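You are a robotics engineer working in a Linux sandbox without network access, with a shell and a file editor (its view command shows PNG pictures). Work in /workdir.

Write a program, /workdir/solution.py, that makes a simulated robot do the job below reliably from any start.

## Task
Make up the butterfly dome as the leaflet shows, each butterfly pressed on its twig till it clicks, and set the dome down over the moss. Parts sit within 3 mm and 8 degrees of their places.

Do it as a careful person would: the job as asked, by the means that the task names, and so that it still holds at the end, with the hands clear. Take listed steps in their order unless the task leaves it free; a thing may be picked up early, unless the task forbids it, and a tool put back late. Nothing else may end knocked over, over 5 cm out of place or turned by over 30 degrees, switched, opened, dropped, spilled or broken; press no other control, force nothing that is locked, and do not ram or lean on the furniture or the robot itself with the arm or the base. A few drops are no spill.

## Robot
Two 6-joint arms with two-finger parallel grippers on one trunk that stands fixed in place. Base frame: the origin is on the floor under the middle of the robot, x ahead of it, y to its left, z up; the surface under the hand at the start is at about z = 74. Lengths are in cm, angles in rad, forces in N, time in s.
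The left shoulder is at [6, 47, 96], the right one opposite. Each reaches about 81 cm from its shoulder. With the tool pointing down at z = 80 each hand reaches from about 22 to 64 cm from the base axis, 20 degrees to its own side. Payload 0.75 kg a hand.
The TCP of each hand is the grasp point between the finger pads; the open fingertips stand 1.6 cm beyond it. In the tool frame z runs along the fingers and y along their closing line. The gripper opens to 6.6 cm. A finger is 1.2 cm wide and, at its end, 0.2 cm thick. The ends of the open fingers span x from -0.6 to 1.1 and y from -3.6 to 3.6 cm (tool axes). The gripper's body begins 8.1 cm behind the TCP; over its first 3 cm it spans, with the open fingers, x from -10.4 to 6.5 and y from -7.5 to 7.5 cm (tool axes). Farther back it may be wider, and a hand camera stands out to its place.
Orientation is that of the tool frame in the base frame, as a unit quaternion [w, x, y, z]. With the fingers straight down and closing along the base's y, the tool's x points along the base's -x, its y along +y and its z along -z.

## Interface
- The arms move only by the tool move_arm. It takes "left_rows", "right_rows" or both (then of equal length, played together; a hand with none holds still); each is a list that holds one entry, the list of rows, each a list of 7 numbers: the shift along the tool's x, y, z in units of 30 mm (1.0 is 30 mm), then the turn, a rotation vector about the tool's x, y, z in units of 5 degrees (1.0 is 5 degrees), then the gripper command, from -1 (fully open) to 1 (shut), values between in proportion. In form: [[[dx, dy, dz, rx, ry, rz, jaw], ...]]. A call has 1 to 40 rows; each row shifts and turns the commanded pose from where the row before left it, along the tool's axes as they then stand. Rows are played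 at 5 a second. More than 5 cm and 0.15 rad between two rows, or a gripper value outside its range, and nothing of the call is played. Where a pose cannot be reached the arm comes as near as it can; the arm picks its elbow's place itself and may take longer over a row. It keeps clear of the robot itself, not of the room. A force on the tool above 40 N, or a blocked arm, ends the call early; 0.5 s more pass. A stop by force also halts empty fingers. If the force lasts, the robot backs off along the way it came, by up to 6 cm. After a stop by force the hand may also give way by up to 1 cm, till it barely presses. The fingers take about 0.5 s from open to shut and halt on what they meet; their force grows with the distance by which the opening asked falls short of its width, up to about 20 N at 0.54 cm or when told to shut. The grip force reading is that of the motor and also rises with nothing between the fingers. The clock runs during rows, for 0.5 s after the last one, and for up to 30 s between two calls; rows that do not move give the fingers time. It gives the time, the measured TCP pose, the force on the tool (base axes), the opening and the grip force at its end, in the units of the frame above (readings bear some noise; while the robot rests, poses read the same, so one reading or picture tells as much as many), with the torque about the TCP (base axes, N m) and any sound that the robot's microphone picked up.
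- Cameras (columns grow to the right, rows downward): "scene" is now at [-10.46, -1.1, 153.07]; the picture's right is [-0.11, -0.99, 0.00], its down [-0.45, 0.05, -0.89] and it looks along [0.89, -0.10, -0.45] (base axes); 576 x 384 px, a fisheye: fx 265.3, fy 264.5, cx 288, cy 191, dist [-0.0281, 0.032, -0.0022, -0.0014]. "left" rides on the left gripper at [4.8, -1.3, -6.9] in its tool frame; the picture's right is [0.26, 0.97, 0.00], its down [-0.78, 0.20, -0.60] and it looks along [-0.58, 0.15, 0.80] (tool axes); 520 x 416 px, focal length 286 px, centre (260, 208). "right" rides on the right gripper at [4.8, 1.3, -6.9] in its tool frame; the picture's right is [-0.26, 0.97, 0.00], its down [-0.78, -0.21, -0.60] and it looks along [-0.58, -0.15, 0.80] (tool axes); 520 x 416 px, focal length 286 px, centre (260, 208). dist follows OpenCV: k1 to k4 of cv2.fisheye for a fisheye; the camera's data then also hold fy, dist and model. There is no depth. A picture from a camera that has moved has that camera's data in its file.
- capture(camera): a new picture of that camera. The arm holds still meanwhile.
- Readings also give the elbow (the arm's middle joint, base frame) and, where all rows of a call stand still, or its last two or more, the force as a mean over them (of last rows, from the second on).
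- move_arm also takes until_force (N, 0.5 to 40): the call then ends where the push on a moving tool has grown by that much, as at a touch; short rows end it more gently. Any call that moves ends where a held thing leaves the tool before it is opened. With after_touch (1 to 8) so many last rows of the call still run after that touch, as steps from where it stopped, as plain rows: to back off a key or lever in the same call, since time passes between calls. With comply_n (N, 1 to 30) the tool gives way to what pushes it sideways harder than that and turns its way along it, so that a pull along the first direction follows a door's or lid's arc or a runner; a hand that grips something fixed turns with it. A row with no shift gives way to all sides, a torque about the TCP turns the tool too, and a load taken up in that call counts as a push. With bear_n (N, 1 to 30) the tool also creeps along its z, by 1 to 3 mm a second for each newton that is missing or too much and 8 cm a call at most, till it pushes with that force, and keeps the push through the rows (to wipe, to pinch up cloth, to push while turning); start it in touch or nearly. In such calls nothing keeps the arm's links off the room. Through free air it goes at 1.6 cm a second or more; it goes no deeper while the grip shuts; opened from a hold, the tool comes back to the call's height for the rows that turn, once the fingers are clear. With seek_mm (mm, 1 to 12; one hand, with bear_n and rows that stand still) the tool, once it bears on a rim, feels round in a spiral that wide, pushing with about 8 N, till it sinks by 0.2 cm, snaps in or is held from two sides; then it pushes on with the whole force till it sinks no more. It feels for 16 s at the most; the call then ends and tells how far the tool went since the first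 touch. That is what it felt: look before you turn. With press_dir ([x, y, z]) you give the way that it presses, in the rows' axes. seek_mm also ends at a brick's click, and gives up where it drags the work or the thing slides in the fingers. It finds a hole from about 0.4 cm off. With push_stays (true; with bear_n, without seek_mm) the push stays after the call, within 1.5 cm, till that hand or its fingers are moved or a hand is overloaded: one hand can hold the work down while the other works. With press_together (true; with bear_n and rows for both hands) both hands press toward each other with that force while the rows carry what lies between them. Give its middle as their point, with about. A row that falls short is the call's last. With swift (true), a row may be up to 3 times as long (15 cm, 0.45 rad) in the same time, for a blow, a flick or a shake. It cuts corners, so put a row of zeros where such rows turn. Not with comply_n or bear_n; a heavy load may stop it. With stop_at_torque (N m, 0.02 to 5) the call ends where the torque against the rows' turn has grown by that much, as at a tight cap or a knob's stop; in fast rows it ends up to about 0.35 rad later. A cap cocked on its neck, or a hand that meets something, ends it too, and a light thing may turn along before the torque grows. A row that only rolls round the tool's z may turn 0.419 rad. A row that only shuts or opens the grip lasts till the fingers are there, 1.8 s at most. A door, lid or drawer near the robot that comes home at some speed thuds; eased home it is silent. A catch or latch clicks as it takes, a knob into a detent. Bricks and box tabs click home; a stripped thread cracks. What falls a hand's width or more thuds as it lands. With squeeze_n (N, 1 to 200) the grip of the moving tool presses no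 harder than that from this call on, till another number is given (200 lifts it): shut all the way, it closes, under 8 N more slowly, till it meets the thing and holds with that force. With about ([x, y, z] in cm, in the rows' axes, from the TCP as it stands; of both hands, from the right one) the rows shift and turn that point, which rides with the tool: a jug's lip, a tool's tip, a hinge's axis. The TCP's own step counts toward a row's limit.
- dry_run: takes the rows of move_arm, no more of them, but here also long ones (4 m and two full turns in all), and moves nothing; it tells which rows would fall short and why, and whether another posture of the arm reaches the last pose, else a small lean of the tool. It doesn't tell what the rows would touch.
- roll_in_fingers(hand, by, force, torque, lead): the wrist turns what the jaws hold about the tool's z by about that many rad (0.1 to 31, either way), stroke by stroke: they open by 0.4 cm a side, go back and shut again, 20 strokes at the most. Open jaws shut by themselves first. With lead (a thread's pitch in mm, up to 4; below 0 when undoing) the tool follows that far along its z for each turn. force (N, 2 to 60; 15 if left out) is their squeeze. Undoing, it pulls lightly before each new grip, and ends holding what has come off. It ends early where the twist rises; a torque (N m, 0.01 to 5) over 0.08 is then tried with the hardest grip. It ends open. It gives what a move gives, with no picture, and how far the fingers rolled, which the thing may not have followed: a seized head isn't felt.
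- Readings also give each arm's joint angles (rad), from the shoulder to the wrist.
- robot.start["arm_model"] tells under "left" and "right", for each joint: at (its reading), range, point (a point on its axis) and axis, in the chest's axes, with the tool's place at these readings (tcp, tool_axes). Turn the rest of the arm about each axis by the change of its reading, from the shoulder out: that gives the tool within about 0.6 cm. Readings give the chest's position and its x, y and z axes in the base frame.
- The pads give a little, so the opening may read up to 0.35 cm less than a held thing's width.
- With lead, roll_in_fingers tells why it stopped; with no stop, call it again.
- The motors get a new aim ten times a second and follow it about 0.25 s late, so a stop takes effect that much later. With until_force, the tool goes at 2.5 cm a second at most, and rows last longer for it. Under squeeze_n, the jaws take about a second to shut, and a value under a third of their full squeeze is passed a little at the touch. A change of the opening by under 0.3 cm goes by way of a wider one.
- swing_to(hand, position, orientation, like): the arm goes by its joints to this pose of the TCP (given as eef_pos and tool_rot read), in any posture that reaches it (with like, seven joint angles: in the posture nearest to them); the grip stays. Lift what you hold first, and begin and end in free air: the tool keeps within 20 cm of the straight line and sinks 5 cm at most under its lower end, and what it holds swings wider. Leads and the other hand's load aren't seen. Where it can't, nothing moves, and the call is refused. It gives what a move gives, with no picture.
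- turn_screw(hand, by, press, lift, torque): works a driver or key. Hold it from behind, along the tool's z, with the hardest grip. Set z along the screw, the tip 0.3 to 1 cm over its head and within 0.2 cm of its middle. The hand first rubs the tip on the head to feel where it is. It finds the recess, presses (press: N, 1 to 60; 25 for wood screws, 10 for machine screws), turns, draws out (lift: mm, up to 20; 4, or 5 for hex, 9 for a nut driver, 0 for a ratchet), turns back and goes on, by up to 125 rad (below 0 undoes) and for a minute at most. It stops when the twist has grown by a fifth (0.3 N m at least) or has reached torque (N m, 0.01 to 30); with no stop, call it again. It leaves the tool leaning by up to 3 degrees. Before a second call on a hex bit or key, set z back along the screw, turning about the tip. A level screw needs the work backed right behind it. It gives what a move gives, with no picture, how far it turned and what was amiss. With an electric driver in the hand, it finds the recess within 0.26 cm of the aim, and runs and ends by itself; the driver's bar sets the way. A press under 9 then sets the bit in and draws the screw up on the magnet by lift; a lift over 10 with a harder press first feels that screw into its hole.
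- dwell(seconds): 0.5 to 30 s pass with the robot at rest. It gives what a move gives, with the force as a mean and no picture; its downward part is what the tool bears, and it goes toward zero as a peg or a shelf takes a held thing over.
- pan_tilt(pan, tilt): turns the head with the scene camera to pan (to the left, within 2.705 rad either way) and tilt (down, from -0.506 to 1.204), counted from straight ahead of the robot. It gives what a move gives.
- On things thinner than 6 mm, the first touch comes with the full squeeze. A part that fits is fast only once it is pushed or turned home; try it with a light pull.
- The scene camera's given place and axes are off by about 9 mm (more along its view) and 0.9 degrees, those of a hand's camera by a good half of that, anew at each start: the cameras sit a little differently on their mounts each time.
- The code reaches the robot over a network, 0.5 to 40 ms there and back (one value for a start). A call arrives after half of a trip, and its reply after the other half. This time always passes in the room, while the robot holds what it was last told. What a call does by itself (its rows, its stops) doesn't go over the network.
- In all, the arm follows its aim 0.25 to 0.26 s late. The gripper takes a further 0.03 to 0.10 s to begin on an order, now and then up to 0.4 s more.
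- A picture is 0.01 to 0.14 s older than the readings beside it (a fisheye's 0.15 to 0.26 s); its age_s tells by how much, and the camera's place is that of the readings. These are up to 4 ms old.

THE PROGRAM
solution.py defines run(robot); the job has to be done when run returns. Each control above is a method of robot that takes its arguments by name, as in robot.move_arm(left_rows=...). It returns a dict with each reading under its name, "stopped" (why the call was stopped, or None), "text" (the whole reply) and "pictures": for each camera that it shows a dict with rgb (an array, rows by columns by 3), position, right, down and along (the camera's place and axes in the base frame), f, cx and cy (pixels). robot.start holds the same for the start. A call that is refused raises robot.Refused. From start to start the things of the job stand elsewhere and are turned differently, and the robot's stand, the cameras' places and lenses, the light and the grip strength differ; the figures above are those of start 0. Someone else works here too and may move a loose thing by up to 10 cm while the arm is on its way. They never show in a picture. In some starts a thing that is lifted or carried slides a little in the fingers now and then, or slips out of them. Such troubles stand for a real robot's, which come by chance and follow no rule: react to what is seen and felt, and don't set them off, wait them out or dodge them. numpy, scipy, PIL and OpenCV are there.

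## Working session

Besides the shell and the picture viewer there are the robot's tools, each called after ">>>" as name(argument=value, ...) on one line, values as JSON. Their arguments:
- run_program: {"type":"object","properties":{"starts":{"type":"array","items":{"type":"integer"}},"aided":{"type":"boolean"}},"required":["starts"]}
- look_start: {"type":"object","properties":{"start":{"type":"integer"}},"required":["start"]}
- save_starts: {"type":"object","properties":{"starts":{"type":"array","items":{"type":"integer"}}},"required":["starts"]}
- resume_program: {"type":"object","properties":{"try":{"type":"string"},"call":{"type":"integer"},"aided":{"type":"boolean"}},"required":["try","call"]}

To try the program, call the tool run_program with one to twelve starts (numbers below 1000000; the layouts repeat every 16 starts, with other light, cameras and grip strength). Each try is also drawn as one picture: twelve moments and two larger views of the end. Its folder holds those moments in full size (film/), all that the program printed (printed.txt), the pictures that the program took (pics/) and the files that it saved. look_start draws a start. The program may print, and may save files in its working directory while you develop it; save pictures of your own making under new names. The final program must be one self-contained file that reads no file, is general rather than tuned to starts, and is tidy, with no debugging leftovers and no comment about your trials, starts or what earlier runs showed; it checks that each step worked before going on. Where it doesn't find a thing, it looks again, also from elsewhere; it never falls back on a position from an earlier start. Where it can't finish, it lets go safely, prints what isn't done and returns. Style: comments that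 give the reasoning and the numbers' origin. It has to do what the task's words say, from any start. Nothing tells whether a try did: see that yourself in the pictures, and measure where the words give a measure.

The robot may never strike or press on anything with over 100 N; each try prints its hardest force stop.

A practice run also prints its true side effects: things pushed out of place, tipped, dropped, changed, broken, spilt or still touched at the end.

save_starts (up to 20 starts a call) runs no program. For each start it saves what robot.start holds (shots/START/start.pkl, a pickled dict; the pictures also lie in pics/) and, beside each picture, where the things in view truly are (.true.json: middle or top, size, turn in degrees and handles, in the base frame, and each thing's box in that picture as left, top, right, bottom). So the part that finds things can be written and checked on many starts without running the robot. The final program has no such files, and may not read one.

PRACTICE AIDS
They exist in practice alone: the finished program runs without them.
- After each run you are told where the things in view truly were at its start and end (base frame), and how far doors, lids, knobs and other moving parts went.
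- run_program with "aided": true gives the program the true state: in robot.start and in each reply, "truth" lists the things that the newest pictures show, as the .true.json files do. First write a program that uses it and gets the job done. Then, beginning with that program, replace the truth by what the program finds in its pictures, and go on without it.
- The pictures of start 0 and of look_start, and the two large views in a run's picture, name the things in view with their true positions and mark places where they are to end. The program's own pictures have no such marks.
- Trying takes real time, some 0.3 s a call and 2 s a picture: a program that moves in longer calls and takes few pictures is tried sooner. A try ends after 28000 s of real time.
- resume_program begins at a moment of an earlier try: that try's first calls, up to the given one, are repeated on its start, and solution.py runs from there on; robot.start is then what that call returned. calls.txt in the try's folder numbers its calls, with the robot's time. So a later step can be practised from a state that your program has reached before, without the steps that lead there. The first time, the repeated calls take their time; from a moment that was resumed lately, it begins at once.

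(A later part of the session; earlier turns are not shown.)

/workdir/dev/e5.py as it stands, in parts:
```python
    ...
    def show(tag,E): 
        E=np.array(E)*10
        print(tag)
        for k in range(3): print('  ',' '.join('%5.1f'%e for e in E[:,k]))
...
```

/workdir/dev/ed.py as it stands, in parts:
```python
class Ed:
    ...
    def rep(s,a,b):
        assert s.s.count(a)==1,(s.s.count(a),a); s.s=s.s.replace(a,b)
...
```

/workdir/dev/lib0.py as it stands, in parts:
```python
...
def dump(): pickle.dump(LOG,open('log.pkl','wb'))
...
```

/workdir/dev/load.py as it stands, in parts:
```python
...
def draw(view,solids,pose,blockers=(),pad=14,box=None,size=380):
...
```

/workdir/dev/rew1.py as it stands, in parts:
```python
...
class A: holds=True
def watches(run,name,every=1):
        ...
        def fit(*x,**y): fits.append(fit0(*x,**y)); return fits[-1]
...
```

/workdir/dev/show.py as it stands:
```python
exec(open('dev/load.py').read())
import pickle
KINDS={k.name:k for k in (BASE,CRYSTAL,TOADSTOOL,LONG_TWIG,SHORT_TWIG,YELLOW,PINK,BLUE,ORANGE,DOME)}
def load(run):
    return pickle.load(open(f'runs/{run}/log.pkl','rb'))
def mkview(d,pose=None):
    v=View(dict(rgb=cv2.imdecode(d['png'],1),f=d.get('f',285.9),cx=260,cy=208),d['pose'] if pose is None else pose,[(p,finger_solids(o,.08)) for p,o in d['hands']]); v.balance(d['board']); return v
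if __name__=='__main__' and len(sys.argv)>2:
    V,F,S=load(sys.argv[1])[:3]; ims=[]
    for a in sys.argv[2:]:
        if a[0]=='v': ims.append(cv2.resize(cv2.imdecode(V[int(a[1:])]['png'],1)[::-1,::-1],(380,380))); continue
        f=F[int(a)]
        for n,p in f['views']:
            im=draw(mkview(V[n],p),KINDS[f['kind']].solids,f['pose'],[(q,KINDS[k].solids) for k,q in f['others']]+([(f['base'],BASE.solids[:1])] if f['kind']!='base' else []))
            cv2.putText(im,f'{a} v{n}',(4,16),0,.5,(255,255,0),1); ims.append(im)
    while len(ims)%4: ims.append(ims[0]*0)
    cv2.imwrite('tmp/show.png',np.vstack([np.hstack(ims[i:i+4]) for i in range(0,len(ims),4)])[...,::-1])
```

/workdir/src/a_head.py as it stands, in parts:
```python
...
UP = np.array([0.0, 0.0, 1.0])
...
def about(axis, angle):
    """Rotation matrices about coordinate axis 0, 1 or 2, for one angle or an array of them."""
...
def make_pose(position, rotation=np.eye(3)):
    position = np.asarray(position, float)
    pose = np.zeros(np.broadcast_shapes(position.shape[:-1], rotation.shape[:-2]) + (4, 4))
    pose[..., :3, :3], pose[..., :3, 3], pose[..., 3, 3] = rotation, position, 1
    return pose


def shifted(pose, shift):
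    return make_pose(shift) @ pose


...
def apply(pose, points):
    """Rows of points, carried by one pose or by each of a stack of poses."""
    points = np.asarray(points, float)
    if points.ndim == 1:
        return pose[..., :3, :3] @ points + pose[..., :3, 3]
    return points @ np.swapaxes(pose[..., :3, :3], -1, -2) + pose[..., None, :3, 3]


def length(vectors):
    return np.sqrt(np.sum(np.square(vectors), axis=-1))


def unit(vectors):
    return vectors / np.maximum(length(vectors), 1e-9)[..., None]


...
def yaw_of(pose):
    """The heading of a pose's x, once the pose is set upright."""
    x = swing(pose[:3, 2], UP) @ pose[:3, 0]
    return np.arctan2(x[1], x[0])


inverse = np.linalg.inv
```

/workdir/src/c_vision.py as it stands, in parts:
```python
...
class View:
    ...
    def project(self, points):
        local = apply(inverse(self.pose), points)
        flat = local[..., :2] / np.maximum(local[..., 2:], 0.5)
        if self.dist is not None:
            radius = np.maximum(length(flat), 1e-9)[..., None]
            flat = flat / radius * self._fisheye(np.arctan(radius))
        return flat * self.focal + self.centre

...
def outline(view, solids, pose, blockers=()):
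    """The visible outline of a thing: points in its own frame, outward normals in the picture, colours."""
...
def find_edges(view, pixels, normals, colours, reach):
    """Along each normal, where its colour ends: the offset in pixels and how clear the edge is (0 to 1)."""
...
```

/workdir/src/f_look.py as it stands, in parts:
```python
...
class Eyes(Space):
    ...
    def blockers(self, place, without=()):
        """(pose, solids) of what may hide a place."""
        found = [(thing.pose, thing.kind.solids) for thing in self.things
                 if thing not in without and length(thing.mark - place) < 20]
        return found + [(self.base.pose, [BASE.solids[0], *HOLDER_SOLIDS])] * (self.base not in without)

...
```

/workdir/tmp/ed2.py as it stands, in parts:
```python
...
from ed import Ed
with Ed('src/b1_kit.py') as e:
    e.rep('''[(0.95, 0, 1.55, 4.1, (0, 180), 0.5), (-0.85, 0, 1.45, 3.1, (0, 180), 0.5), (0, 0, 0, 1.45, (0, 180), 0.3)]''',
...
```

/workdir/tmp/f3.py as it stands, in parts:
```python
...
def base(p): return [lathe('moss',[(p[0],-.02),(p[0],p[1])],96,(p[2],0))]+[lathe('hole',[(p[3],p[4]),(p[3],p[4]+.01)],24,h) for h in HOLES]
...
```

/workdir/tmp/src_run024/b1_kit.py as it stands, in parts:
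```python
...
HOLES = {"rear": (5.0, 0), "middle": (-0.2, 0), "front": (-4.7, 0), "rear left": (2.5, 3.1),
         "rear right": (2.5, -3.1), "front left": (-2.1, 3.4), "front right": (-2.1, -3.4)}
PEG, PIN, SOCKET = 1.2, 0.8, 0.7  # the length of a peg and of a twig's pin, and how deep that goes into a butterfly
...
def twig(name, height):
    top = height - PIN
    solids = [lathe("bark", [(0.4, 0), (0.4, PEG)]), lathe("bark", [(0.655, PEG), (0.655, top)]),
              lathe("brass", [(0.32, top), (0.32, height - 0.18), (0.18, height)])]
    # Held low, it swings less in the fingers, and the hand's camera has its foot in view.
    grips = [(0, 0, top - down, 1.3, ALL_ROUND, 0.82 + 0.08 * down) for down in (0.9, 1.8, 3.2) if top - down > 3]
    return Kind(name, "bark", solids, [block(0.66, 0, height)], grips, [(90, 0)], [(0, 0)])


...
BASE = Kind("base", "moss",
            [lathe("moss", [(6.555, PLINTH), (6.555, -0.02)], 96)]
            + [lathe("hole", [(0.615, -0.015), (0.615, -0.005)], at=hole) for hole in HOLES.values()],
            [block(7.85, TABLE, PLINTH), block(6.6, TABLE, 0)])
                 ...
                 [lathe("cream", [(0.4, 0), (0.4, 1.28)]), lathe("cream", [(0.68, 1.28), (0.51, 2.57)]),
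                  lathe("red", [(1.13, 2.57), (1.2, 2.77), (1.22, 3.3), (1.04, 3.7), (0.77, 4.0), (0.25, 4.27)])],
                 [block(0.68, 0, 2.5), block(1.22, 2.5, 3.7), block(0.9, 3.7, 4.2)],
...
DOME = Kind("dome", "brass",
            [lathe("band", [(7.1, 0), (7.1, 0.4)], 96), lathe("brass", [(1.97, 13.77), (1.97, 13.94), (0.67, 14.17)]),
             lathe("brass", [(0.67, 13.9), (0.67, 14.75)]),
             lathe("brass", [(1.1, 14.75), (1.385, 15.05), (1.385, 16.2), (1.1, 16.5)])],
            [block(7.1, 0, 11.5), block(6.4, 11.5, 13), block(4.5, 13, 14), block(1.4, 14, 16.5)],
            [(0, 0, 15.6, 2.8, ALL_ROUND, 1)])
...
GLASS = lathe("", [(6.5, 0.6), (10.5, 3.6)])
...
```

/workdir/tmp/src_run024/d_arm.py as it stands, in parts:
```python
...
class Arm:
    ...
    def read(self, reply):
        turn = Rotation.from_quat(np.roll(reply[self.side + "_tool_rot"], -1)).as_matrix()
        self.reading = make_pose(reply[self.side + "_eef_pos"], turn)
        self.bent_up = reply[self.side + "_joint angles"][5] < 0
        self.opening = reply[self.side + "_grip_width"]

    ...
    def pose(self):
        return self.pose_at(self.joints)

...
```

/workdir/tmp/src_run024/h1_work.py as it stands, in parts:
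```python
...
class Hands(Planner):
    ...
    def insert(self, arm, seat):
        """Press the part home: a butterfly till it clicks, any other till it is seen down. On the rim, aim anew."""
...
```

View /workdir/tmp/show.png

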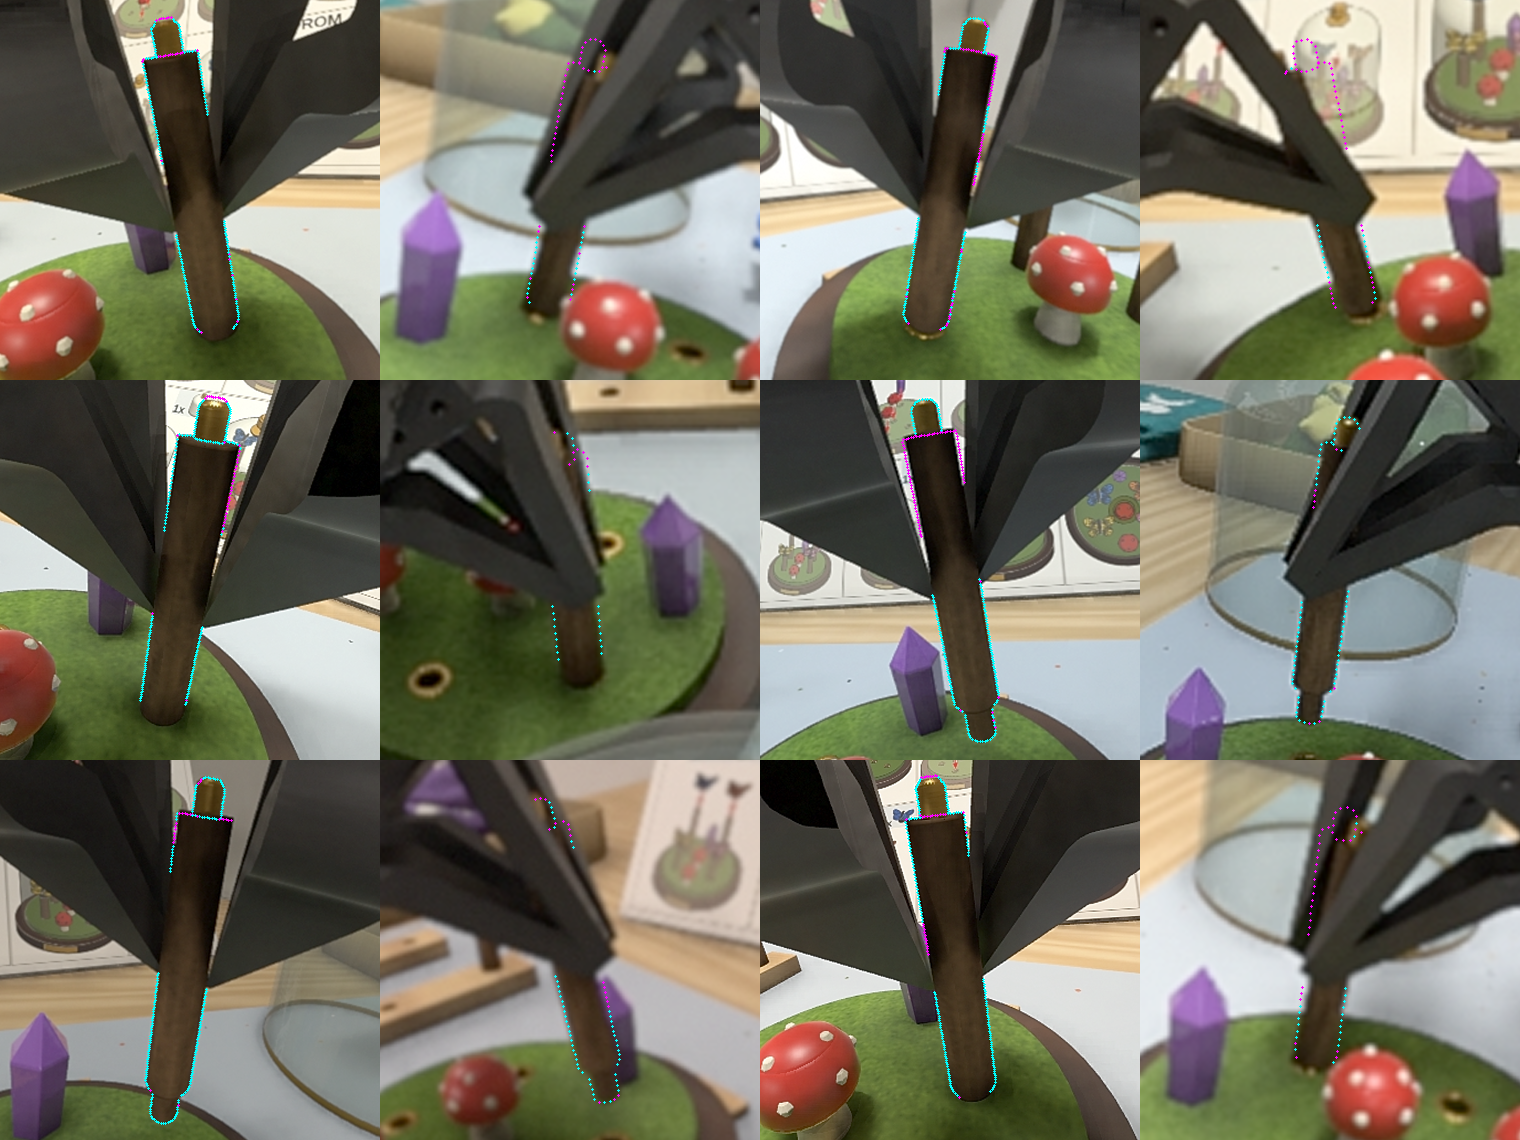

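```bash
cd /workdir && cat > dev/profile_.py <<'E'
import sys; args=sys.argv[1:]; sys.argv=sys.argv[:1]
RUNS=args
exec(open('dev/rew1.py').read())
D=collections.defaultdict(list)
for run in RUNS:
  for name,ev in (('butterfly',3),('twig',6)):
    for i,b,a,views,fb,ft,T in watches(run,name,ev):
        for t in b.things:
            k=t.kind; rel=apply(inverse(b.base.pose),t.pose[:3,3])
            if t is a.load or k.symmetry==360 or k is DOME or length(rel)>6: continue
            h=min(HOLES.values(),key=lambda h:length(rel[:2]-h)); P=make_pose(apply(b.base.pose,[*h,-1.25]),about(2,yaw_of(t.pose)))
            for v,sh in zip(views,fb.shares):
                if sh<.7: continue
                r=t.mark-v.pose[:3,3]; fr=make_pose(t.mark,about(2,np.arctan2(r[1],r[0])))
                f=b.fit([v],k,P,np.array([.02,1e-4,.1,1e-3,.1,.02]),[t],frame=fr,reaches=(5,4,4,3))
                if f.share<.4: continue
                pts,n,c=outline(v,k.solids,f.pose,b.blockers(t.mark,[t])); w=apply(f.pose,pts); g,cl=find_edges(v,v.project(w),n,c,3)
                dep=apply(inverse(v.pose),w)[:,2]; ax=unit(v.project(w+.01*UP)-v.project(w)); side=ax[:,0]*n[:,1]-ax[:,1]*n[:,0]
                D[k.name]+=list(np.c_[pts[:,2],g,dep,side,np.sum(ax*n,1)][cl>.3])
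pickle.dump(dict(D),open('tmp/profile.pkl','wb'))
for n,d in D.items():
    d=np.array(d); print(n)
    st=.6 if 'twig' in n else .3
    for z in np.arange(1.25,KINDS[n].height,st):
        out=[]
        for lo,hi in ((0,13),(13,18),(18,40)):
            s=(d[:,0]>=z)&(d[:,0]<z+st)&(d[:,2]>lo)&(d[:,2]<hi); L,R=d[s&(d[:,3]>.7)],d[s&(d[:,3]<-.7)]
            out.append('%+.3f (%+.2fpx %4d)'%((np.median(L[:,1]*L[:,2])+np.median(R[:,1]*R[:,2]))/2/286,(np.median(L[:,1])+np.median(R[:,1]))/2,len(L)) if min(len(L),len(R))>5 else ' '*22)
        s=(d[:,0]>=z)&(d[:,0]<z+st)&(d[:,4]>.8); print('  z %.1f'%z,*out,'top %+.3f'%np.median(d[s,1]*d[s,2]/286) if s.sum()>10 else '')
E
time OMP_NUM_THREADS=1 python3 dev/profile_.py 022_start{18,20,21,25,26,35,39} 024_start{65,66,67,68,72,75,76,77,78}
```

```text
crystal
  z 1.2 +0.010 (+0.24px   11) -0.010 (-0.18px   31) -0.004 (-0.05px   35) 
  z 1.6 +0.004 (+0.10px   10) -0.011 (-0.22px   29) -0.005 (-0.08px   50) 
  z 1.9 +0.010 (+0.25px    8) -0.009 (-0.20px   21) -0.002 (-0.02px   48) 
  z 2.2 +0.010 (+0.26px   10) -0.012 (-0.23px   24) -0.001 (-0.01px   54) 
  z 2.5 +0.009 (+0.23px   16) -0.016 (-0.30px   21) -0.001 (-0.00px   59) 
  z 2.8 +0.010 (+0.29px   19) -0.022 (-0.42px   26) -0.002 (-0.02px   58) 
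  z 3.1 +0.010 (+0.26px   20) -0.011 (-0.22px   35) -0.000 (-0.01px   69) 
  z 3.4 +0.012 (+0.35px   14) +0.004 (+0.07px   40) +0.006 (+0.08px   75) 
  z 3.7 +0.013 (+0.35px   22) +0.012 (+0.22px   64) +0.014 (+0.17px   77) 
  z 4.0 +0.001 (+0.04px   41) +0.002 (+0.05px  162) -0.014 (-0.16px  155) top -0.018
  z 4.2 -0.016 (-0.43px    9) -0.003 (-0.06px   48) -0.018 (-0.23px   89) top -0.022
  z 4.6 -0.006 (-0.17px   14) -0.000 (-0.01px   44) -0.014 (-0.18px   74) 
  z 4.9 +0.002 (+0.07px   14) -0.004 (-0.08px   44) -0.014 (-0.19px   81) 
  z 5.2 +0.005 (+0.11px   12) -0.004 (-0.08px   26) -0.007 (-0.11px   43) 
toadstool
  z 1.2 +0.001 (+0.05px  200) +0.007 (+0.13px  162) +0.008 (+0.11px  270) 
  z 1.6 +0.002 (+0.04px   25) +0.007 (+0.11px   30) +0.015 (+0.20px  111) 
  z 1.9                                               +0.005 (+0.07px   32) 
  z 2.2                                                                      
  z 2.5 +0.015 (+0.33px    7) +0.017 (+0.30px   37) -0.027 (-0.34px  114) 
  z 2.8 -0.026 (-0.68px   89) -0.039 (-0.73px  104) -0.044 (-0.53px  173) 
  z 3.1 -0.017 (-0.48px  523) -0.023 (-0.45px  218) -0.048 (-0.62px  296) top +0.003
  z 3.4 +0.003 (+0.09px  167) +0.008 (+0.15px   66) -0.001 (-0.01px  166) 
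  z 3.7 +0.005 (+0.14px  109) +0.018 (+0.32px   47) +0.014 (+0.17px  156) top +0.024
  z 4.0                                                                      top +0.019
  z 4.2                                                                      top -0.016
long twig
  z 1.2 -0.002 (-0.05px   10) -0.019 (-0.34px  303) -0.016 (-0.20px  160) 
  z 1.9 -0.017 (-0.39px   17) -0.020 (-0.39px  347) -0.021 (-0.30px  178) 
  z 2.5 -0.026 (-0.59px   42) -0.026 (-0.49px  364) -0.029 (-0.38px  205) 
  z 3.1 -0.023 (-0.53px   73) -0.031 (-0.57px  362) -0.034 (-0.43px  208) 
  z 3.7 -0.025 (-0.58px   89) -0.032 (-0.61px  364) -0.040 (-0.51px  204) 
  z 4.2 -0.037 (-0.85px  111) -0.037 (-0.69px  336) -0.047 (-0.59px  227) 
  z 4.9 -0.048 (-1.12px  129) -0.040 (-0.77px  305) -0.051 (-0.65px  226) 
  z 5.5 -0.049 (-1.15px  141) -0.041 (-0.76px  300) -0.050 (-0.65px  216) 
  z 6.1 -0.049 (-1.20px  157) -0.048 (-0.91px  288) -0.058 (-0.75px  220) 
  z 6.7 -0.055 (-1.31px  175) -0.051 (-0.97px  273) -0.061 (-0.80px  219) 
  z 7.3 -0.054 (-1.26px  180) -0.055 (-1.05px  257) -0.064 (-0.85px  224) 
  z 7.9 -0.056 (-1.38px  186) -0.060 (-1.14px  236) -0.071 (-0.94px  224) 
  z 8.5 -0.039 (-0.99px  388) -0.038 (-0.73px  215) -0.040 (-0.54px  279) top -0.003
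  z 9.1 -0.017 (-0.45px  166) -0.022 (-0.45px   95) -0.043 (-0.60px  145) top -0.047
short twig
  z 1.2 -0.019 (-0.48px  175) -0.014 (-0.25px  166) -0.017 (-0.24px  121) 
  z 1.9 -0.019 (-0.49px  215) -0.020 (-0.38px  179) -0.024 (-0.34px  180) 
  z 2.5 -0.024 (-0.62px  244) -0.028 (-0.55px  174) -0.035 (-0.47px  223) 
  z 3.1 -0.034 (-0.90px  257) -0.036 (-0.73px  176) -0.047 (-0.63px  238) 
  z 3.7 -0.046 (-1.22px  287) -0.044 (-0.85px  164) -0.055 (-0.71px  232) 
  z 4.2 -0.053 (-1.44px  278) -0.047 (-0.90px  132) -0.060 (-0.78px  215) 
  z 4.9 -0.051 (-1.41px  562) -0.059 (-1.13px  129) -0.063 (-0.81px  223) top -0.011
  z 5.5 -0.020 (-0.58px  272) -0.013 (-0.25px   59) -0.036 (-0.46px  170) top -0.023
real	0m39.644s
user	0m38.032s
sys	0m0.546s
```

```bash
cd /workdir && python3 - <<'E'
import sys; sys.path.insert(0,'dev')
from ed import Ed
with Ed('src/b1_kit.py') as e:
    e.rep('[(0.655, PEG), (0.655, top)]','[(0.645, PEG), (0.595, top)]')
    e.rep('[(0.32, top), (0.32, height - 0.18), (0.18, height)]','[(0.3, top), (0.3, height - 0.2), (0.15, height)]')
    e.rep('[(1.13, 2.57), (1.2, 2.77), (1.22, 3.3), (1.04, 3.7), (0.77, 4.0), (0.25, 4.27)]','[(1.13, 2.57), (1.17, 2.77), (1.19, 3.3), (1.05, 3.7), (0.79, 4.0), (0.25, 4.27)]')
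E
RUNS=$(cat tmp/watchruns); (OMP_NUM_THREADS=1 python3 dev/search.py $(cd runs; ls -d 022_* 023_*) > tmp/search_new.txt 2>&1 &) ; time OMP_NUM_THREADS=1 TAG=new python3 dev/rewatch.py $RUNS
```

```text
021_start11 229 lateral rms 0.117 >.2: 12 shares [0.78 0.81] min<.4: 2 wide 36
021_start12 12 lateral rms 0.067 >.2: 0 shares [0.82 0.76] min<.4: 0 wide 1
021_start15 44 lateral rms 0.140 >.2: 5 shares [0.8 0.8] min<.4: 0 wide 3
021_start3 44 lateral rms 0.092 >.2: 1 shares [0.82 0.86] min<.4: 0 wide 1
022_start11 36 lateral rms 0.076 >.2: 0 shares [0.81 0.79] min<.4: 0 wide 0
022_start13 62 lateral rms 0.116 >.2: 7 shares [0.7  0.71] min<.4: 2 wide 25
022_start18 34 lateral rms 0.077 >.2: 1 shares [0.79 0.79] min<.4: 2 wide 3
022_start22 31 lateral rms 0.066 >.2: 0 shares [0.81 0.76] min<.4: 1 wide 3
022_start25 36 lateral rms 0.109 >.2: 1 shares [0.83 0.77] min<.4: 0 wide 1
022_start35 38 lateral rms 0.074 >.2: 1 shares [0.78 0.79] min<.4: 1 wide 4
022_start39 38 lateral rms 0.098 >.2: 2 shares [0.79 0.77] min<.4: 1 wide 3
024_start70 63 lateral rms 0.000 >.2: 0 shares [0.82 0.79] min<.4: 1 wide 5
024_start71 34 lateral rms 0.000 >.2: 0 shares [0.86 0.82] min<.4: 0 wide 1
crystal           64 med [0.04 0.   0.06] q90 [0.08 0.12 0.07] yaw q90 3.0 shares [0.81 0.8 ]
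toadstool         270 med [-0.02 -0.01  0.08] q90 [0.1  0.14 0.09] yaw q90 nan shares [0.74 0.81]
long twig         82 med [0.02 0.01 0.09] q90 [0.08 0.1  0.07] yaw q90 nan shares [0.83 0.77]
short twig        73 med [ 0.02 -0.02  0.06] q90 [0.09 0.11 0.07] yaw q90 nan shares [0.81 0.72]
yellow butterfly  20 med [-0.03  0.02 -0.03] q90 [0.07 0.05 0.06] yaw q90 1.4 shares [0.84 0.86]
pink butterfly    20 med [ 0.03  0.01 -0.05] q90 [0.08 0.04 0.06] yaw q90 1.0 shares [0.84 0.88]
blue butterfly    20 med [-0.03  0.03 -0.  ] q90 [0.08 0.08 0.11] yaw q90 1.4 shares [0.86 0.87]
orange butterfly  18 med [ 0.    0.05 -0.02] q90 [0.08 0.19 0.04] yaw q90 1.7 shares [0.71 0.84]
dome              37 med [-0.02  0.01 -0.03] q90 [0.13 0.15 0.11] yaw q90 nan shares [0.85 0.7 ]
real	3m48.634s
user	2m39.517s
sys	0m0.917s
```

```bash
cd /workdir && sed -i 's/(1.17, 2.77), (1.19, 3.3)/(1.18, 2.77), (1.2, 3.3)/' src/b1_kit.py && python3 - <<'E'
import pickle,numpy as np
np.set_printoptions(precision=2,suppress=True,linewidth=200)
for run,R in pickle.load(open('tmp/rewatch_new.pkl','rb')).items():
    if run=='021_start11': continue
    for r in R:
        if np.hypot(r[1],r[2])>.19 or min(r[5:7])<.4: print(run,r)
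E
sleep 200; paste -d'\n' <(paste - - < tmp/search_old.txt) <(paste - - < tmp/search_new.txt) | sed -e 's/ 0\/0 -\?[01] */ /g; s/ [01]\/0 0/ /g; s/  */ /g' | cut -c1-190
```

```text
021_start15 [ 1.    0.32  0.15  0.17 -4.09  0.84  0.6   1.   15.  ]
021_start15 [  7.    -0.18  -0.38   0.05  -1.16   0.86   0.98   0.   245.  ]
021_start15 [  8.    -0.18   0.49  -0.     2.17   0.78   0.85   0.   263.  ]
021_start15 [  9.    -0.41   0.1    0.04    nan   0.61   0.68   1.   285.  ]
021_start15 [  9.    -0.2    0.07  -0.1     nan   0.61   0.79   0.   293.  ]
021_start3 [  9.     0.21   0.1    0.24    nan   0.92   0.49   1.   255.  ]
022_start11 [  4.     0.13  -0.15   0.13    nan   0.7    0.71   0.   141.  ]
022_start13 [ 1.   -0.02 -0.03  0.03 -2.44  0.83  0.12  1.   11.  ]
022_start13 [ 2.    0.17  0.17  0.22   nan  0.48  0.72  1.   72.  ]
022_start13 [ 2.   -0.04  0.03  0.08   nan  0.33  0.81  1.   91.  ]
022_start13 [  2.     0.21   0.08   0.17    nan   0.75   0.58   1.   156.  ]
022_start13 [  2.     0.01   0.22   0.06    nan   0.55   0.71   1.   160.  ]
022_start13 [  2.    -0.11   0.17   0.06    nan   0.72   0.67   0.   171.  ]
022_start13 [  2.    -0.09   0.17   0.06    nan   0.5    0.54   1.   175.  ]
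022_start13 [  2.    -0.14   0.2   -0.01    nan   0.68   0.57   1.   186.  ]
022_start13 [  2.    -0.11   0.21   0.08    nan   0.5    0.57   1.   190.  ]
022_start13 [  2.    -0.1    0.2    0.02    nan   0.61   0.59   1.   201.  ]
022_start13 [  2.    -0.18   0.12   0.03    nan   0.47   0.56   1.   227.  ]
022_start13 [  2.    -0.1    0.16   0.1     nan   0.49   0.56   1.   249.  ]
022_start18 [  4.     0.05  -0.04   0.01    nan   0.76   0.17   1.   133.  ]
022_start18 [  9.    -0.02   0.2   -0.04    nan   0.91   0.39   0.   216.  ]
022_start22 [  4.     0.1   -0.03  -0.01    nan   0.78   0.38   1.   141.  ]
022_start25 [  5.    -0.19  -0.05  -0.05  -0.33   0.87   0.77   0.   159.  ]
022_start25 [  8.    -0.09   0.38  -0.03  -0.38   0.77   0.73   0.   213.  ]
022_start35 [ 2.    0.27  0.03  0.09   nan  0.65  0.77  1.   86.  ]
022_start35 [  4.     0.08   0.03   0.06    nan   0.72   0.34   1.   139.  ]
022_start39 [ 3.    0.22  0.    0.12   nan  0.83  0.64  0.   68.  ]
022_start39 [ 4.    0.15 -0.14  0.08   nan  0.81  0.54  0.   90.  ]
022_start39 [  3.     0.    -0.04   0.07    nan   0.69   0.38   1.   168.  ]
024_start70 [ 1.     nan   nan   nan   nan  0.83  0.39  1.   11.  ]
022_start11 missing ['crystal'] [26] 15s	 do 1 | to 1 | to 1 | lo 1 | sh 2 | sh 0 | lo 2 | ye 4 | pi 2 | bl 3 | or 4 
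022_start11 missing ['crystal'] [26] 24s	 do 2 | to 1 | to 1 | lo 1 | sh 1 | sh 1 | lo 1 | ye 5 | pi 3 | bl 2 | or 5 
022_start12 missing [] [17] 16s	 do 1 | cr 2 | to 2 | to 3 | lo 2 | sh 3 | sh 3 | lo 3 | ye 3 | pi 2 | bl 3 | or 3 
022_start12 missing [] [17] 24s	 do 2 | cr 2 | to 2 | to 3 | lo 2 | sh 2 | sh 3 | lo 2 | ye 3 | pi 2 | bl 3 | or 3 
022_start13 missing [] [18] 16s	 do 5 | cr 3 0/0 -7 | to 4 | to 4 89/94 0 | lo 3 | sh 3 | sh 3 | lo 3 | ye 5 | pi 5 | bl 5 | or 5 
022_start13 missing [] [18] 27s	 do 5 | cr 3 0/0 -5 | to 4 | to 5 89/94 0 | lo 2 | sh 2 | sh 3 | lo 2 | ye 5 | pi 5 | bl 5 | or 6 
022_start18 missing [] [19] 16s	 do 1 | cr 1 0/0 3 | to 2 | to 2 | lo 1 | sh 1 | sh 1 | lo 1 | ye 2 | pi 2 | bl 2 | or 1 
022_start18 missing [] [19] 28s	 do 2 | cr 1 | to 1 | to 3 | lo 1 | sh 1 | sh 2 | lo 1 | ye 2 | pi 1 | bl 2 | or 2 
022_start20 missing [] [19] 14s	 do 3 | cr 3 0/0 4 | to 4 | to 2 | lo 3 | sh 3 | sh 3 | lo 2 | ye 1 | pi 1 | bl 0 | or 3 
022_start20 missing [] [19] 30s	 do 13 | cr 3 0/0 5 | to 4 | to 1 | lo 1 | sh 2 | sh 2 | lo 2 | ye 1 | pi 2 | bl 1 | or 3 
022_start21 missing [] [16] 14s	 do 2 | cr 3 0/0 3 | to 3 | to 4 | lo 4 | sh 4 | sh 3 | lo 3 | ye 1 | pi 1 | bl 1 | or 2 
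022_start21 missing [] [16] 21s	 do 1 | cr 3 0/0 2 | to 3 | to 4 | lo 3 | sh 2 | sh 2 | lo 2 | ye 1 | pi 2 | bl 0 | or 2 
022_start22 missing [] [14] 14s	 do 2 | cr 1 | to 1 | to 2 | lo 2 | sh 2 | sh 1 | lo 2 | ye 3 | pi 4 | bl 4 | or 4 
022_start22 missing [] [14] 24s	 do 3 | cr 1 0/0 -3 | to 1 | to 2 | lo 1 | sh 1 | sh 2 | lo 2 | ye 3 | pi 4 | bl 3 | or 4 
022_start25 missing [] [16] 14s	 do 2 | cr 4 0/0 2 | to 4 | to 3 | sh 2 | sh 3 | lo 3 | lo 2 | ye 1 | pi 2 | bl 1 | or 2 
022_start25 missing [] [16] 22s	 do 2 | cr 4 | to 4 | to 3 | sh 3 | sh 2 | lo 1 | lo 3 | ye 1 | pi 2 | bl 2 | or 3 
022_start26 missing [] [15] 15s	 do 1 | cr 1 | to 3 | to 2 | sh 2 | lo 1 | sh 2 | lo 2 | ye 2 | pi 2 | bl 2 | or 3 
022_start26 missing [] [15] 15s	 do 2 | cr 2 | to 3 | to 2 | sh 2 | lo 2 | sh 3 | lo 2 | ye 3 | pi 3 | bl 2 | or 3 
022_start35 missing [] [16] 15s	 do 1 | cr 1 0/0 -5 | to 2 75/77 0 | to 5 | lo 1 | sh 1 | sh 2 | lo 1 | ye 3 | pi 1 | bl 0 | or 4 
022_start35 missing [] [16] 15s	 do 2 | cr 2 0/0 -5 | to 3 78/77 0 | to 2 | lo 2 | sh 2 | sh 2 | lo 2 | ye 3 | pi 4 | bl 1 | or 4 
022_start39 missing [] [18] 17s	 do 5 | cr 4 88/87 0 | to 4 | to 3 | sh 2 | lo 2 | sh 10 | lo 3 | ye 5 | pi 4 | bl 2 | or 5 
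022_start39 missing [] [19] 17s	 do 4 | cr 4 88/87 0 | to 4 | to 3 | sh 2 | lo 3 | sh 7 | lo 2 | ye 5 | pi 5 | bl 3 | or 5 
022_start47 missing [] [17] 15s	 do 2 | cr 3 | to 2 | to 3 | lo 2 | sh 2 | sh 2 | lo 2 | ye 3 | pi 2 | bl 2 0/0 3 | or 3 
022_start47 missing [] [17] 15s	 do 3 | cr 2 0/0 -2 | to 2 | to 3 | lo 2 | sh 3 | sh 2 | lo 2 | ye 4 | pi 3 | bl 2 | or 4 
023_start48 missing [] [15] 14s	 do 1 | cr 2 | to 3 | to 3 | lo 2 | sh 2 | sh 2 | lo 3 | ye 1 | pi 2 | bl 2 | or 3 
023_start48 missing [] [14] 14s	 do 2 | cr 2 | to 3 | to 3 | lo 3 | sh 3 | sh 3 | lo 3 | ye 2 | pi 2 | bl 2 | or 3 
023_start49 missing [] [16] 16s	 do 1 | cr 1 0/0 3 | to 1 | to 1 | lo 2 | sh 2 | sh 1 | lo 1 | ye 2 | pi 2 | bl 2 | or 2 
023_start49 missing [] [16] 15s	 do 2 | cr 1 0/0 -2 | to 1 | to 1 | lo 1 | sh 2 | sh 2 | lo 1 | ye 3 | pi 2 | bl 2 | or 2 
023_start50 missing [] [25] 19s	 do 1 | cr 1 0/0 -3 | to 1 | to 3 | lo 3 | sh 2 | sh 2 | lo 2 | ye 2 | pi 2 | bl 2 | or 2 
023_start50 missing [] [25] 18s	 do 2 | cr 1 | to 1 | to 4 | lo 2 | sh 2 | sh 3 | lo 2 | ye 2 | pi 2 | bl 2 | or 2 
023_start51 missing [] [15] 17s	 do 1 | cr 1 0/0 -3 | to 2 77/77 0 | to 2 | lo 2 | sh 1 | sh 1 | lo 1 | ye 2 | pi 1 | bl 1 | or 3 
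023_start51 missing [] [15] 13s	 do 1 | cr 1 0/0 -3 | to 2 78/77 0 | to 2 | lo 2 | sh 1 | sh 1 | lo 1 | ye 2 | pi 3 | bl 1 | or 3 
023_start52 missing [] [17] 25s	 do 2 | cr 3 0/0 5 | to 1 | to 5 | lo 4 | sh 3 | lo 2 | sh 3 | ye 1 | pi 1 | bl 0 | or 3 
023_start52 missing [] [17] 14s	 do 2 | cr 4 0/0 -6 | to 1 | to 4 | lo 3 | sh 2 | lo 2 | sh 2 | ye 1 | pi 3 | bl 1 | or 3 
023_start54 missing [] [15] 26s	 do 3 | cr 4 0/0 -2 | to 4 | to 2 | sh 3 | lo 3 | sh 3 | lo 3 | ye 1 | pi 2 | bl 2 | or 2 
023_start54 missing [] [15] 15s	 do 3 | cr 4 0/0 -2 | to 4 | to 2 | sh 3 | lo 4 | sh 4 | lo 3 | ye 1 | pi 3 | bl 2 | or 3 
023_start56 missing [] [15] 22s	 do 1 | cr 1 0/0 2 | to 3 | to 3 | sh 2 | lo 3 | sh 5 | lo 2 | ye 1 | pi 1 | bl 1 | or 1 
023_start56 missing [] [15] 15s	 do 1 | cr 2 | to 3 | to 2 | sh 2 | lo 2 | sh 4 | lo 2 | ye 1 | pi 0 | bl 1 | or 1 
023_start57 missing [] [16] 23s	 do 2 | cr 4 0/0 7 | to 4 | to 3 | lo 3 | sh 3 | sh 3 | lo 2 | ye 1 | pi 1 | bl 1 | or 3 
023_start57 missing [] [16] 15s	 do 2 | cr 4 0/0 2 | to 4 | to 3 | lo 2 | sh 2 | sh 3 | lo 2 | ye 2 | pi 3 | bl 1 | or 4 
023_start58 missing [] [16] 20s	 do 1 | cr 1 1/0 1 | to 3 | to 2 | lo 2 | sh 1 | sh 2 | lo 2 | ye 2 | pi 3 | bl 2 | or 3 
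023_start58 missing [] [16] 14s	 do 2 | cr 2 | to 3 | to 2 | lo 2 | sh 2 | sh 3 | lo 2 | ye 2 | pi 3 | bl 2 | or 4 
023_start59 missing [] [24] 23s	 do 2 | cr 2 0/0 4 | to 0 | to 0 | lo 2 | sh 1 | sh 2 | lo 2 | ye 3 | pi 2 | bl 2 | or 4 
023_start59 missing [] [24] 16s	 do 2 | cr 1 | to 0 | to 1 | lo 2 | sh 1 | sh 0 | lo 1 | ye 3 | pi 2 | bl 2 | or 4 
023_start62 missing [] [20] 27s	 do 1 | cr 2 0/0 3 | to 1 | to 1 | lo 2 | sh 2 | sh 2 | lo 1 | ye 2 | pi 1 | bl 2 | or 2 
023_start62 missing [] [20] 18s	 do 1 | cr 2 0/0 4 | to 1 | to 2 | lo 1 | sh 1 | sh 2 | lo 2 | ye 2 | pi 2 | bl 1 | or 2 
023_start63 missing [] [16] 23s	 do 1 | cr 1 0/0 -3 | to 1 | to 1 | lo 1 | sh 0 | sh 2 | lo 1 | ye 2 | pi 1 | bl 1 | or 2 
```

```bash
cd /workdir && cat > tmp/t4.py <<'E'
import sys; sys.argv=sys.argv[:1]
exec(open('dev/rew1.py').read())
ims=[]
for run,name,ids in (('021_start15','crystal',[15]),('021_start15','orange',[263]),('021_start15','dome',[285]),('022_start25','orange',[213])):
    for i,b,a,views,fb,ft,T in watches(run,name):
        k=a.load.kind; rays=[unit(a.load.mark-v.pose[:3,3]) for v in views]
        print(run,i,'base',fb.shares,fb.counts,fb.drifts.ravel(),'yaw %.1f'%np.degrees(yaw_of(fb.pose)),'sd',np.sqrt(np.diag(views[0].doubt)),'part',ft.shares,ft.drifts.ravel())
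        if i not in ids: continue
        for v,d in zip(views,ft.drifts): ims.append(draw(v,BASE.solids,b.base.pose,b.blockers(b.base.mark,[b.base]),size=300))
        for v,d in zip(views,ft.drifts): ims.append(draw(v,k.solids,shifted(ft.pose,d),b.blockers(a.load.mark,[a.load])+[(ft.pose,[GLASS])]*(k is DOME),size=300))
cv2.imwrite('tmp/show.png',np.vstack([np.hstack(ims[i:i+4]) for i in range(0,len(ims),4)])[...,::-1])
E
OMP_NUM_THREADS=1 python3 tmp/t4.py | cut -c1-230
```

```text
021_start15 7 base [0.97 0.92] [148 386] [ 0.12  0.02 -0.02  0.03 -0.11 -0.02] yaw 0.3 sd [0.05 0.04 0.04] part [0.77 0.93] [ 0.16  0.07 -0.08  0.06 -0.13 -0.09]
021_start15 11 base [0.96 0.93] [231 383] [ 0.1   0.13 -0.07  0.01 -0.03 -0.01] yaw 0.4 sd [0.04 0.03 0.03] part [0.71 0.83] [ 0.13  0.06 -0.08  0.08 -0.17 -0.13]
021_start15 15 base [0.92 0.96] [295 318] [ 0.    0.05 -0.04 -0.09 -0.1   0.02] yaw -0.1 sd [0.03 0.03 0.03] part [0.84 0.6 ] [ 0.27  0.12 -0.17  0.25 -0.55 -0.48]
021_start15 19 base [0.96 0.93] [224 386] [ 0.02  0.06 -0.03 -0.08 -0.12  0.03] yaw -0.7 sd [0.04 0.03 0.03] part [0.8 0.9] [ 0.16  0.08 -0.1   0.05 -0.11 -0.08]
021_start15 27 base [0.97 0.92] [148 393] [ 0.05  0.15 -0.02 -0.04 -0.   -0.01] yaw -0.8 sd [0.05 0.04 0.04] part [0.81 0.95] [ 0.16  0.07 -0.08  0.03 -0.08 -0.05]
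021_start15 31 base [0.93 0.91] [207 389] [ 0.04  0.09 -0.16  0.02 -0.02 -0.02] yaw -0.7 sd [0.04 0.03 0.03] part [0.75 0.86] [ 0.19  0.08 -0.1   0.13 -0.3  -0.24]
021_start15 35 base [0.96 0.93] [238 390] [ 0.13  0.15 -0.04 -0.01 -0.01 -0.01] yaw -0.6 sd [0.03 0.03 0.03] part [0.73 0.97] [ 0.19  0.09 -0.12  0.08 -0.19 -0.14]
021_start15 39 base [0.94 0.94] [292 363] [ 0.13  0.13 -0.05 -0.02 -0.03 -0.01] yaw -0.5 sd [0.03 0.03 0.03] part [0.67 0.9 ] [ 0.15  0.07 -0.09  0.06 -0.12 -0.09]
021_start15 43 base [0.78 0.96] [328 304] [ 0.29  0.18 -0.04  0.06  0.   -0.01] yaw -0.7 sd [0.03 0.03 0.03] part [0.58 0.82] [ 0.3   0.14 -0.13  0.03 -0.07 -0.06]
021_start15 263 base [0.   0.84] [ 0 56] [ 0.    0.    0.    0.19 -0.48 -0.02] yaw -1.8 sd [0.25 0.25 0.25] part [0.78 0.85] [ 0.04  0.04 -0.06  0.08 -0.2  -0.05]
021_start15 268 base [0.9  0.85] [20 53] [-0.08  0.36 -0.    0.1  -0.21 -0.15] yaw -1.8 sd [0.27 0.18 0.27] part [0.75 0.91] [ 0.03  0.01 -0.02 -0.14  0.33  0.14]
021_start15 281 base [0.   0.97] [  0 201] [ 0.    0.    0.   -0.13  0.23  0.03] yaw -1.0 sd [0.25 0.25 0.25] part [0.67 0.61] [ 0.02  0.04 -0.07  0.1  -0.16 -0.07]
021_start15 285 base [0.  0.3] [ 0 70] [ 0.    0.    0.   -0.01  0.02  0.01] yaw -1.1 sd [0.25 0.25 0.25] part [0.61 0.68] [ 0.14  0.06 -0.1  -0.08  0.05 -0.05]
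021_start15 289 base [0.   0.96] [ 0 98] [ 0.    0.    0.    0.03  0.   -0.04] yaw -1.0 sd [0.25 0.25 0.25] part [0.63 0.91] [ 0.13  0.09 -0.05 -0.02  0.03  0.03]
021_start15 293 base [0.  0.9] [ 0 87] [ 0.    0.    0.    0.02 -0.03 -0.05] yaw -1.1 sd [0.25 0.25 0.25] part [0.61 0.79] [ 0.13  0.09 -0.03 -0.03  0.04  0.04]
021_start15 297 base [0.   0.32] [  0 104] [ 0.    0.    0.    0.   -0.02 -0.07] yaw -1.1 sd [0.25 0.25 0.25] part [0.62 0.84] [ 0.07  0.04 -0.03 -0.09 -0.05 -0.  ]
022_start25 213 base [0.   0.92] [ 0 48] [ 0.    0.    0.    0.2  -0.36 -0.08] yaw 1.6 sd [0.25 0.25 0.25] part [0.77 0.73] [-0.07 -0.04 -0.04  0.03 -0.04 -0.01]
022_start25 218 base [0.89 0.92] [18 49] [-0.06  0.09  0.04  0.17 -0.21 -0.19] yaw 1.6 sd [0.23 0.27 0.31] part [0.77 0.78] [-0.02  0.   -0.02 -0.22  0.4   0.21]
```

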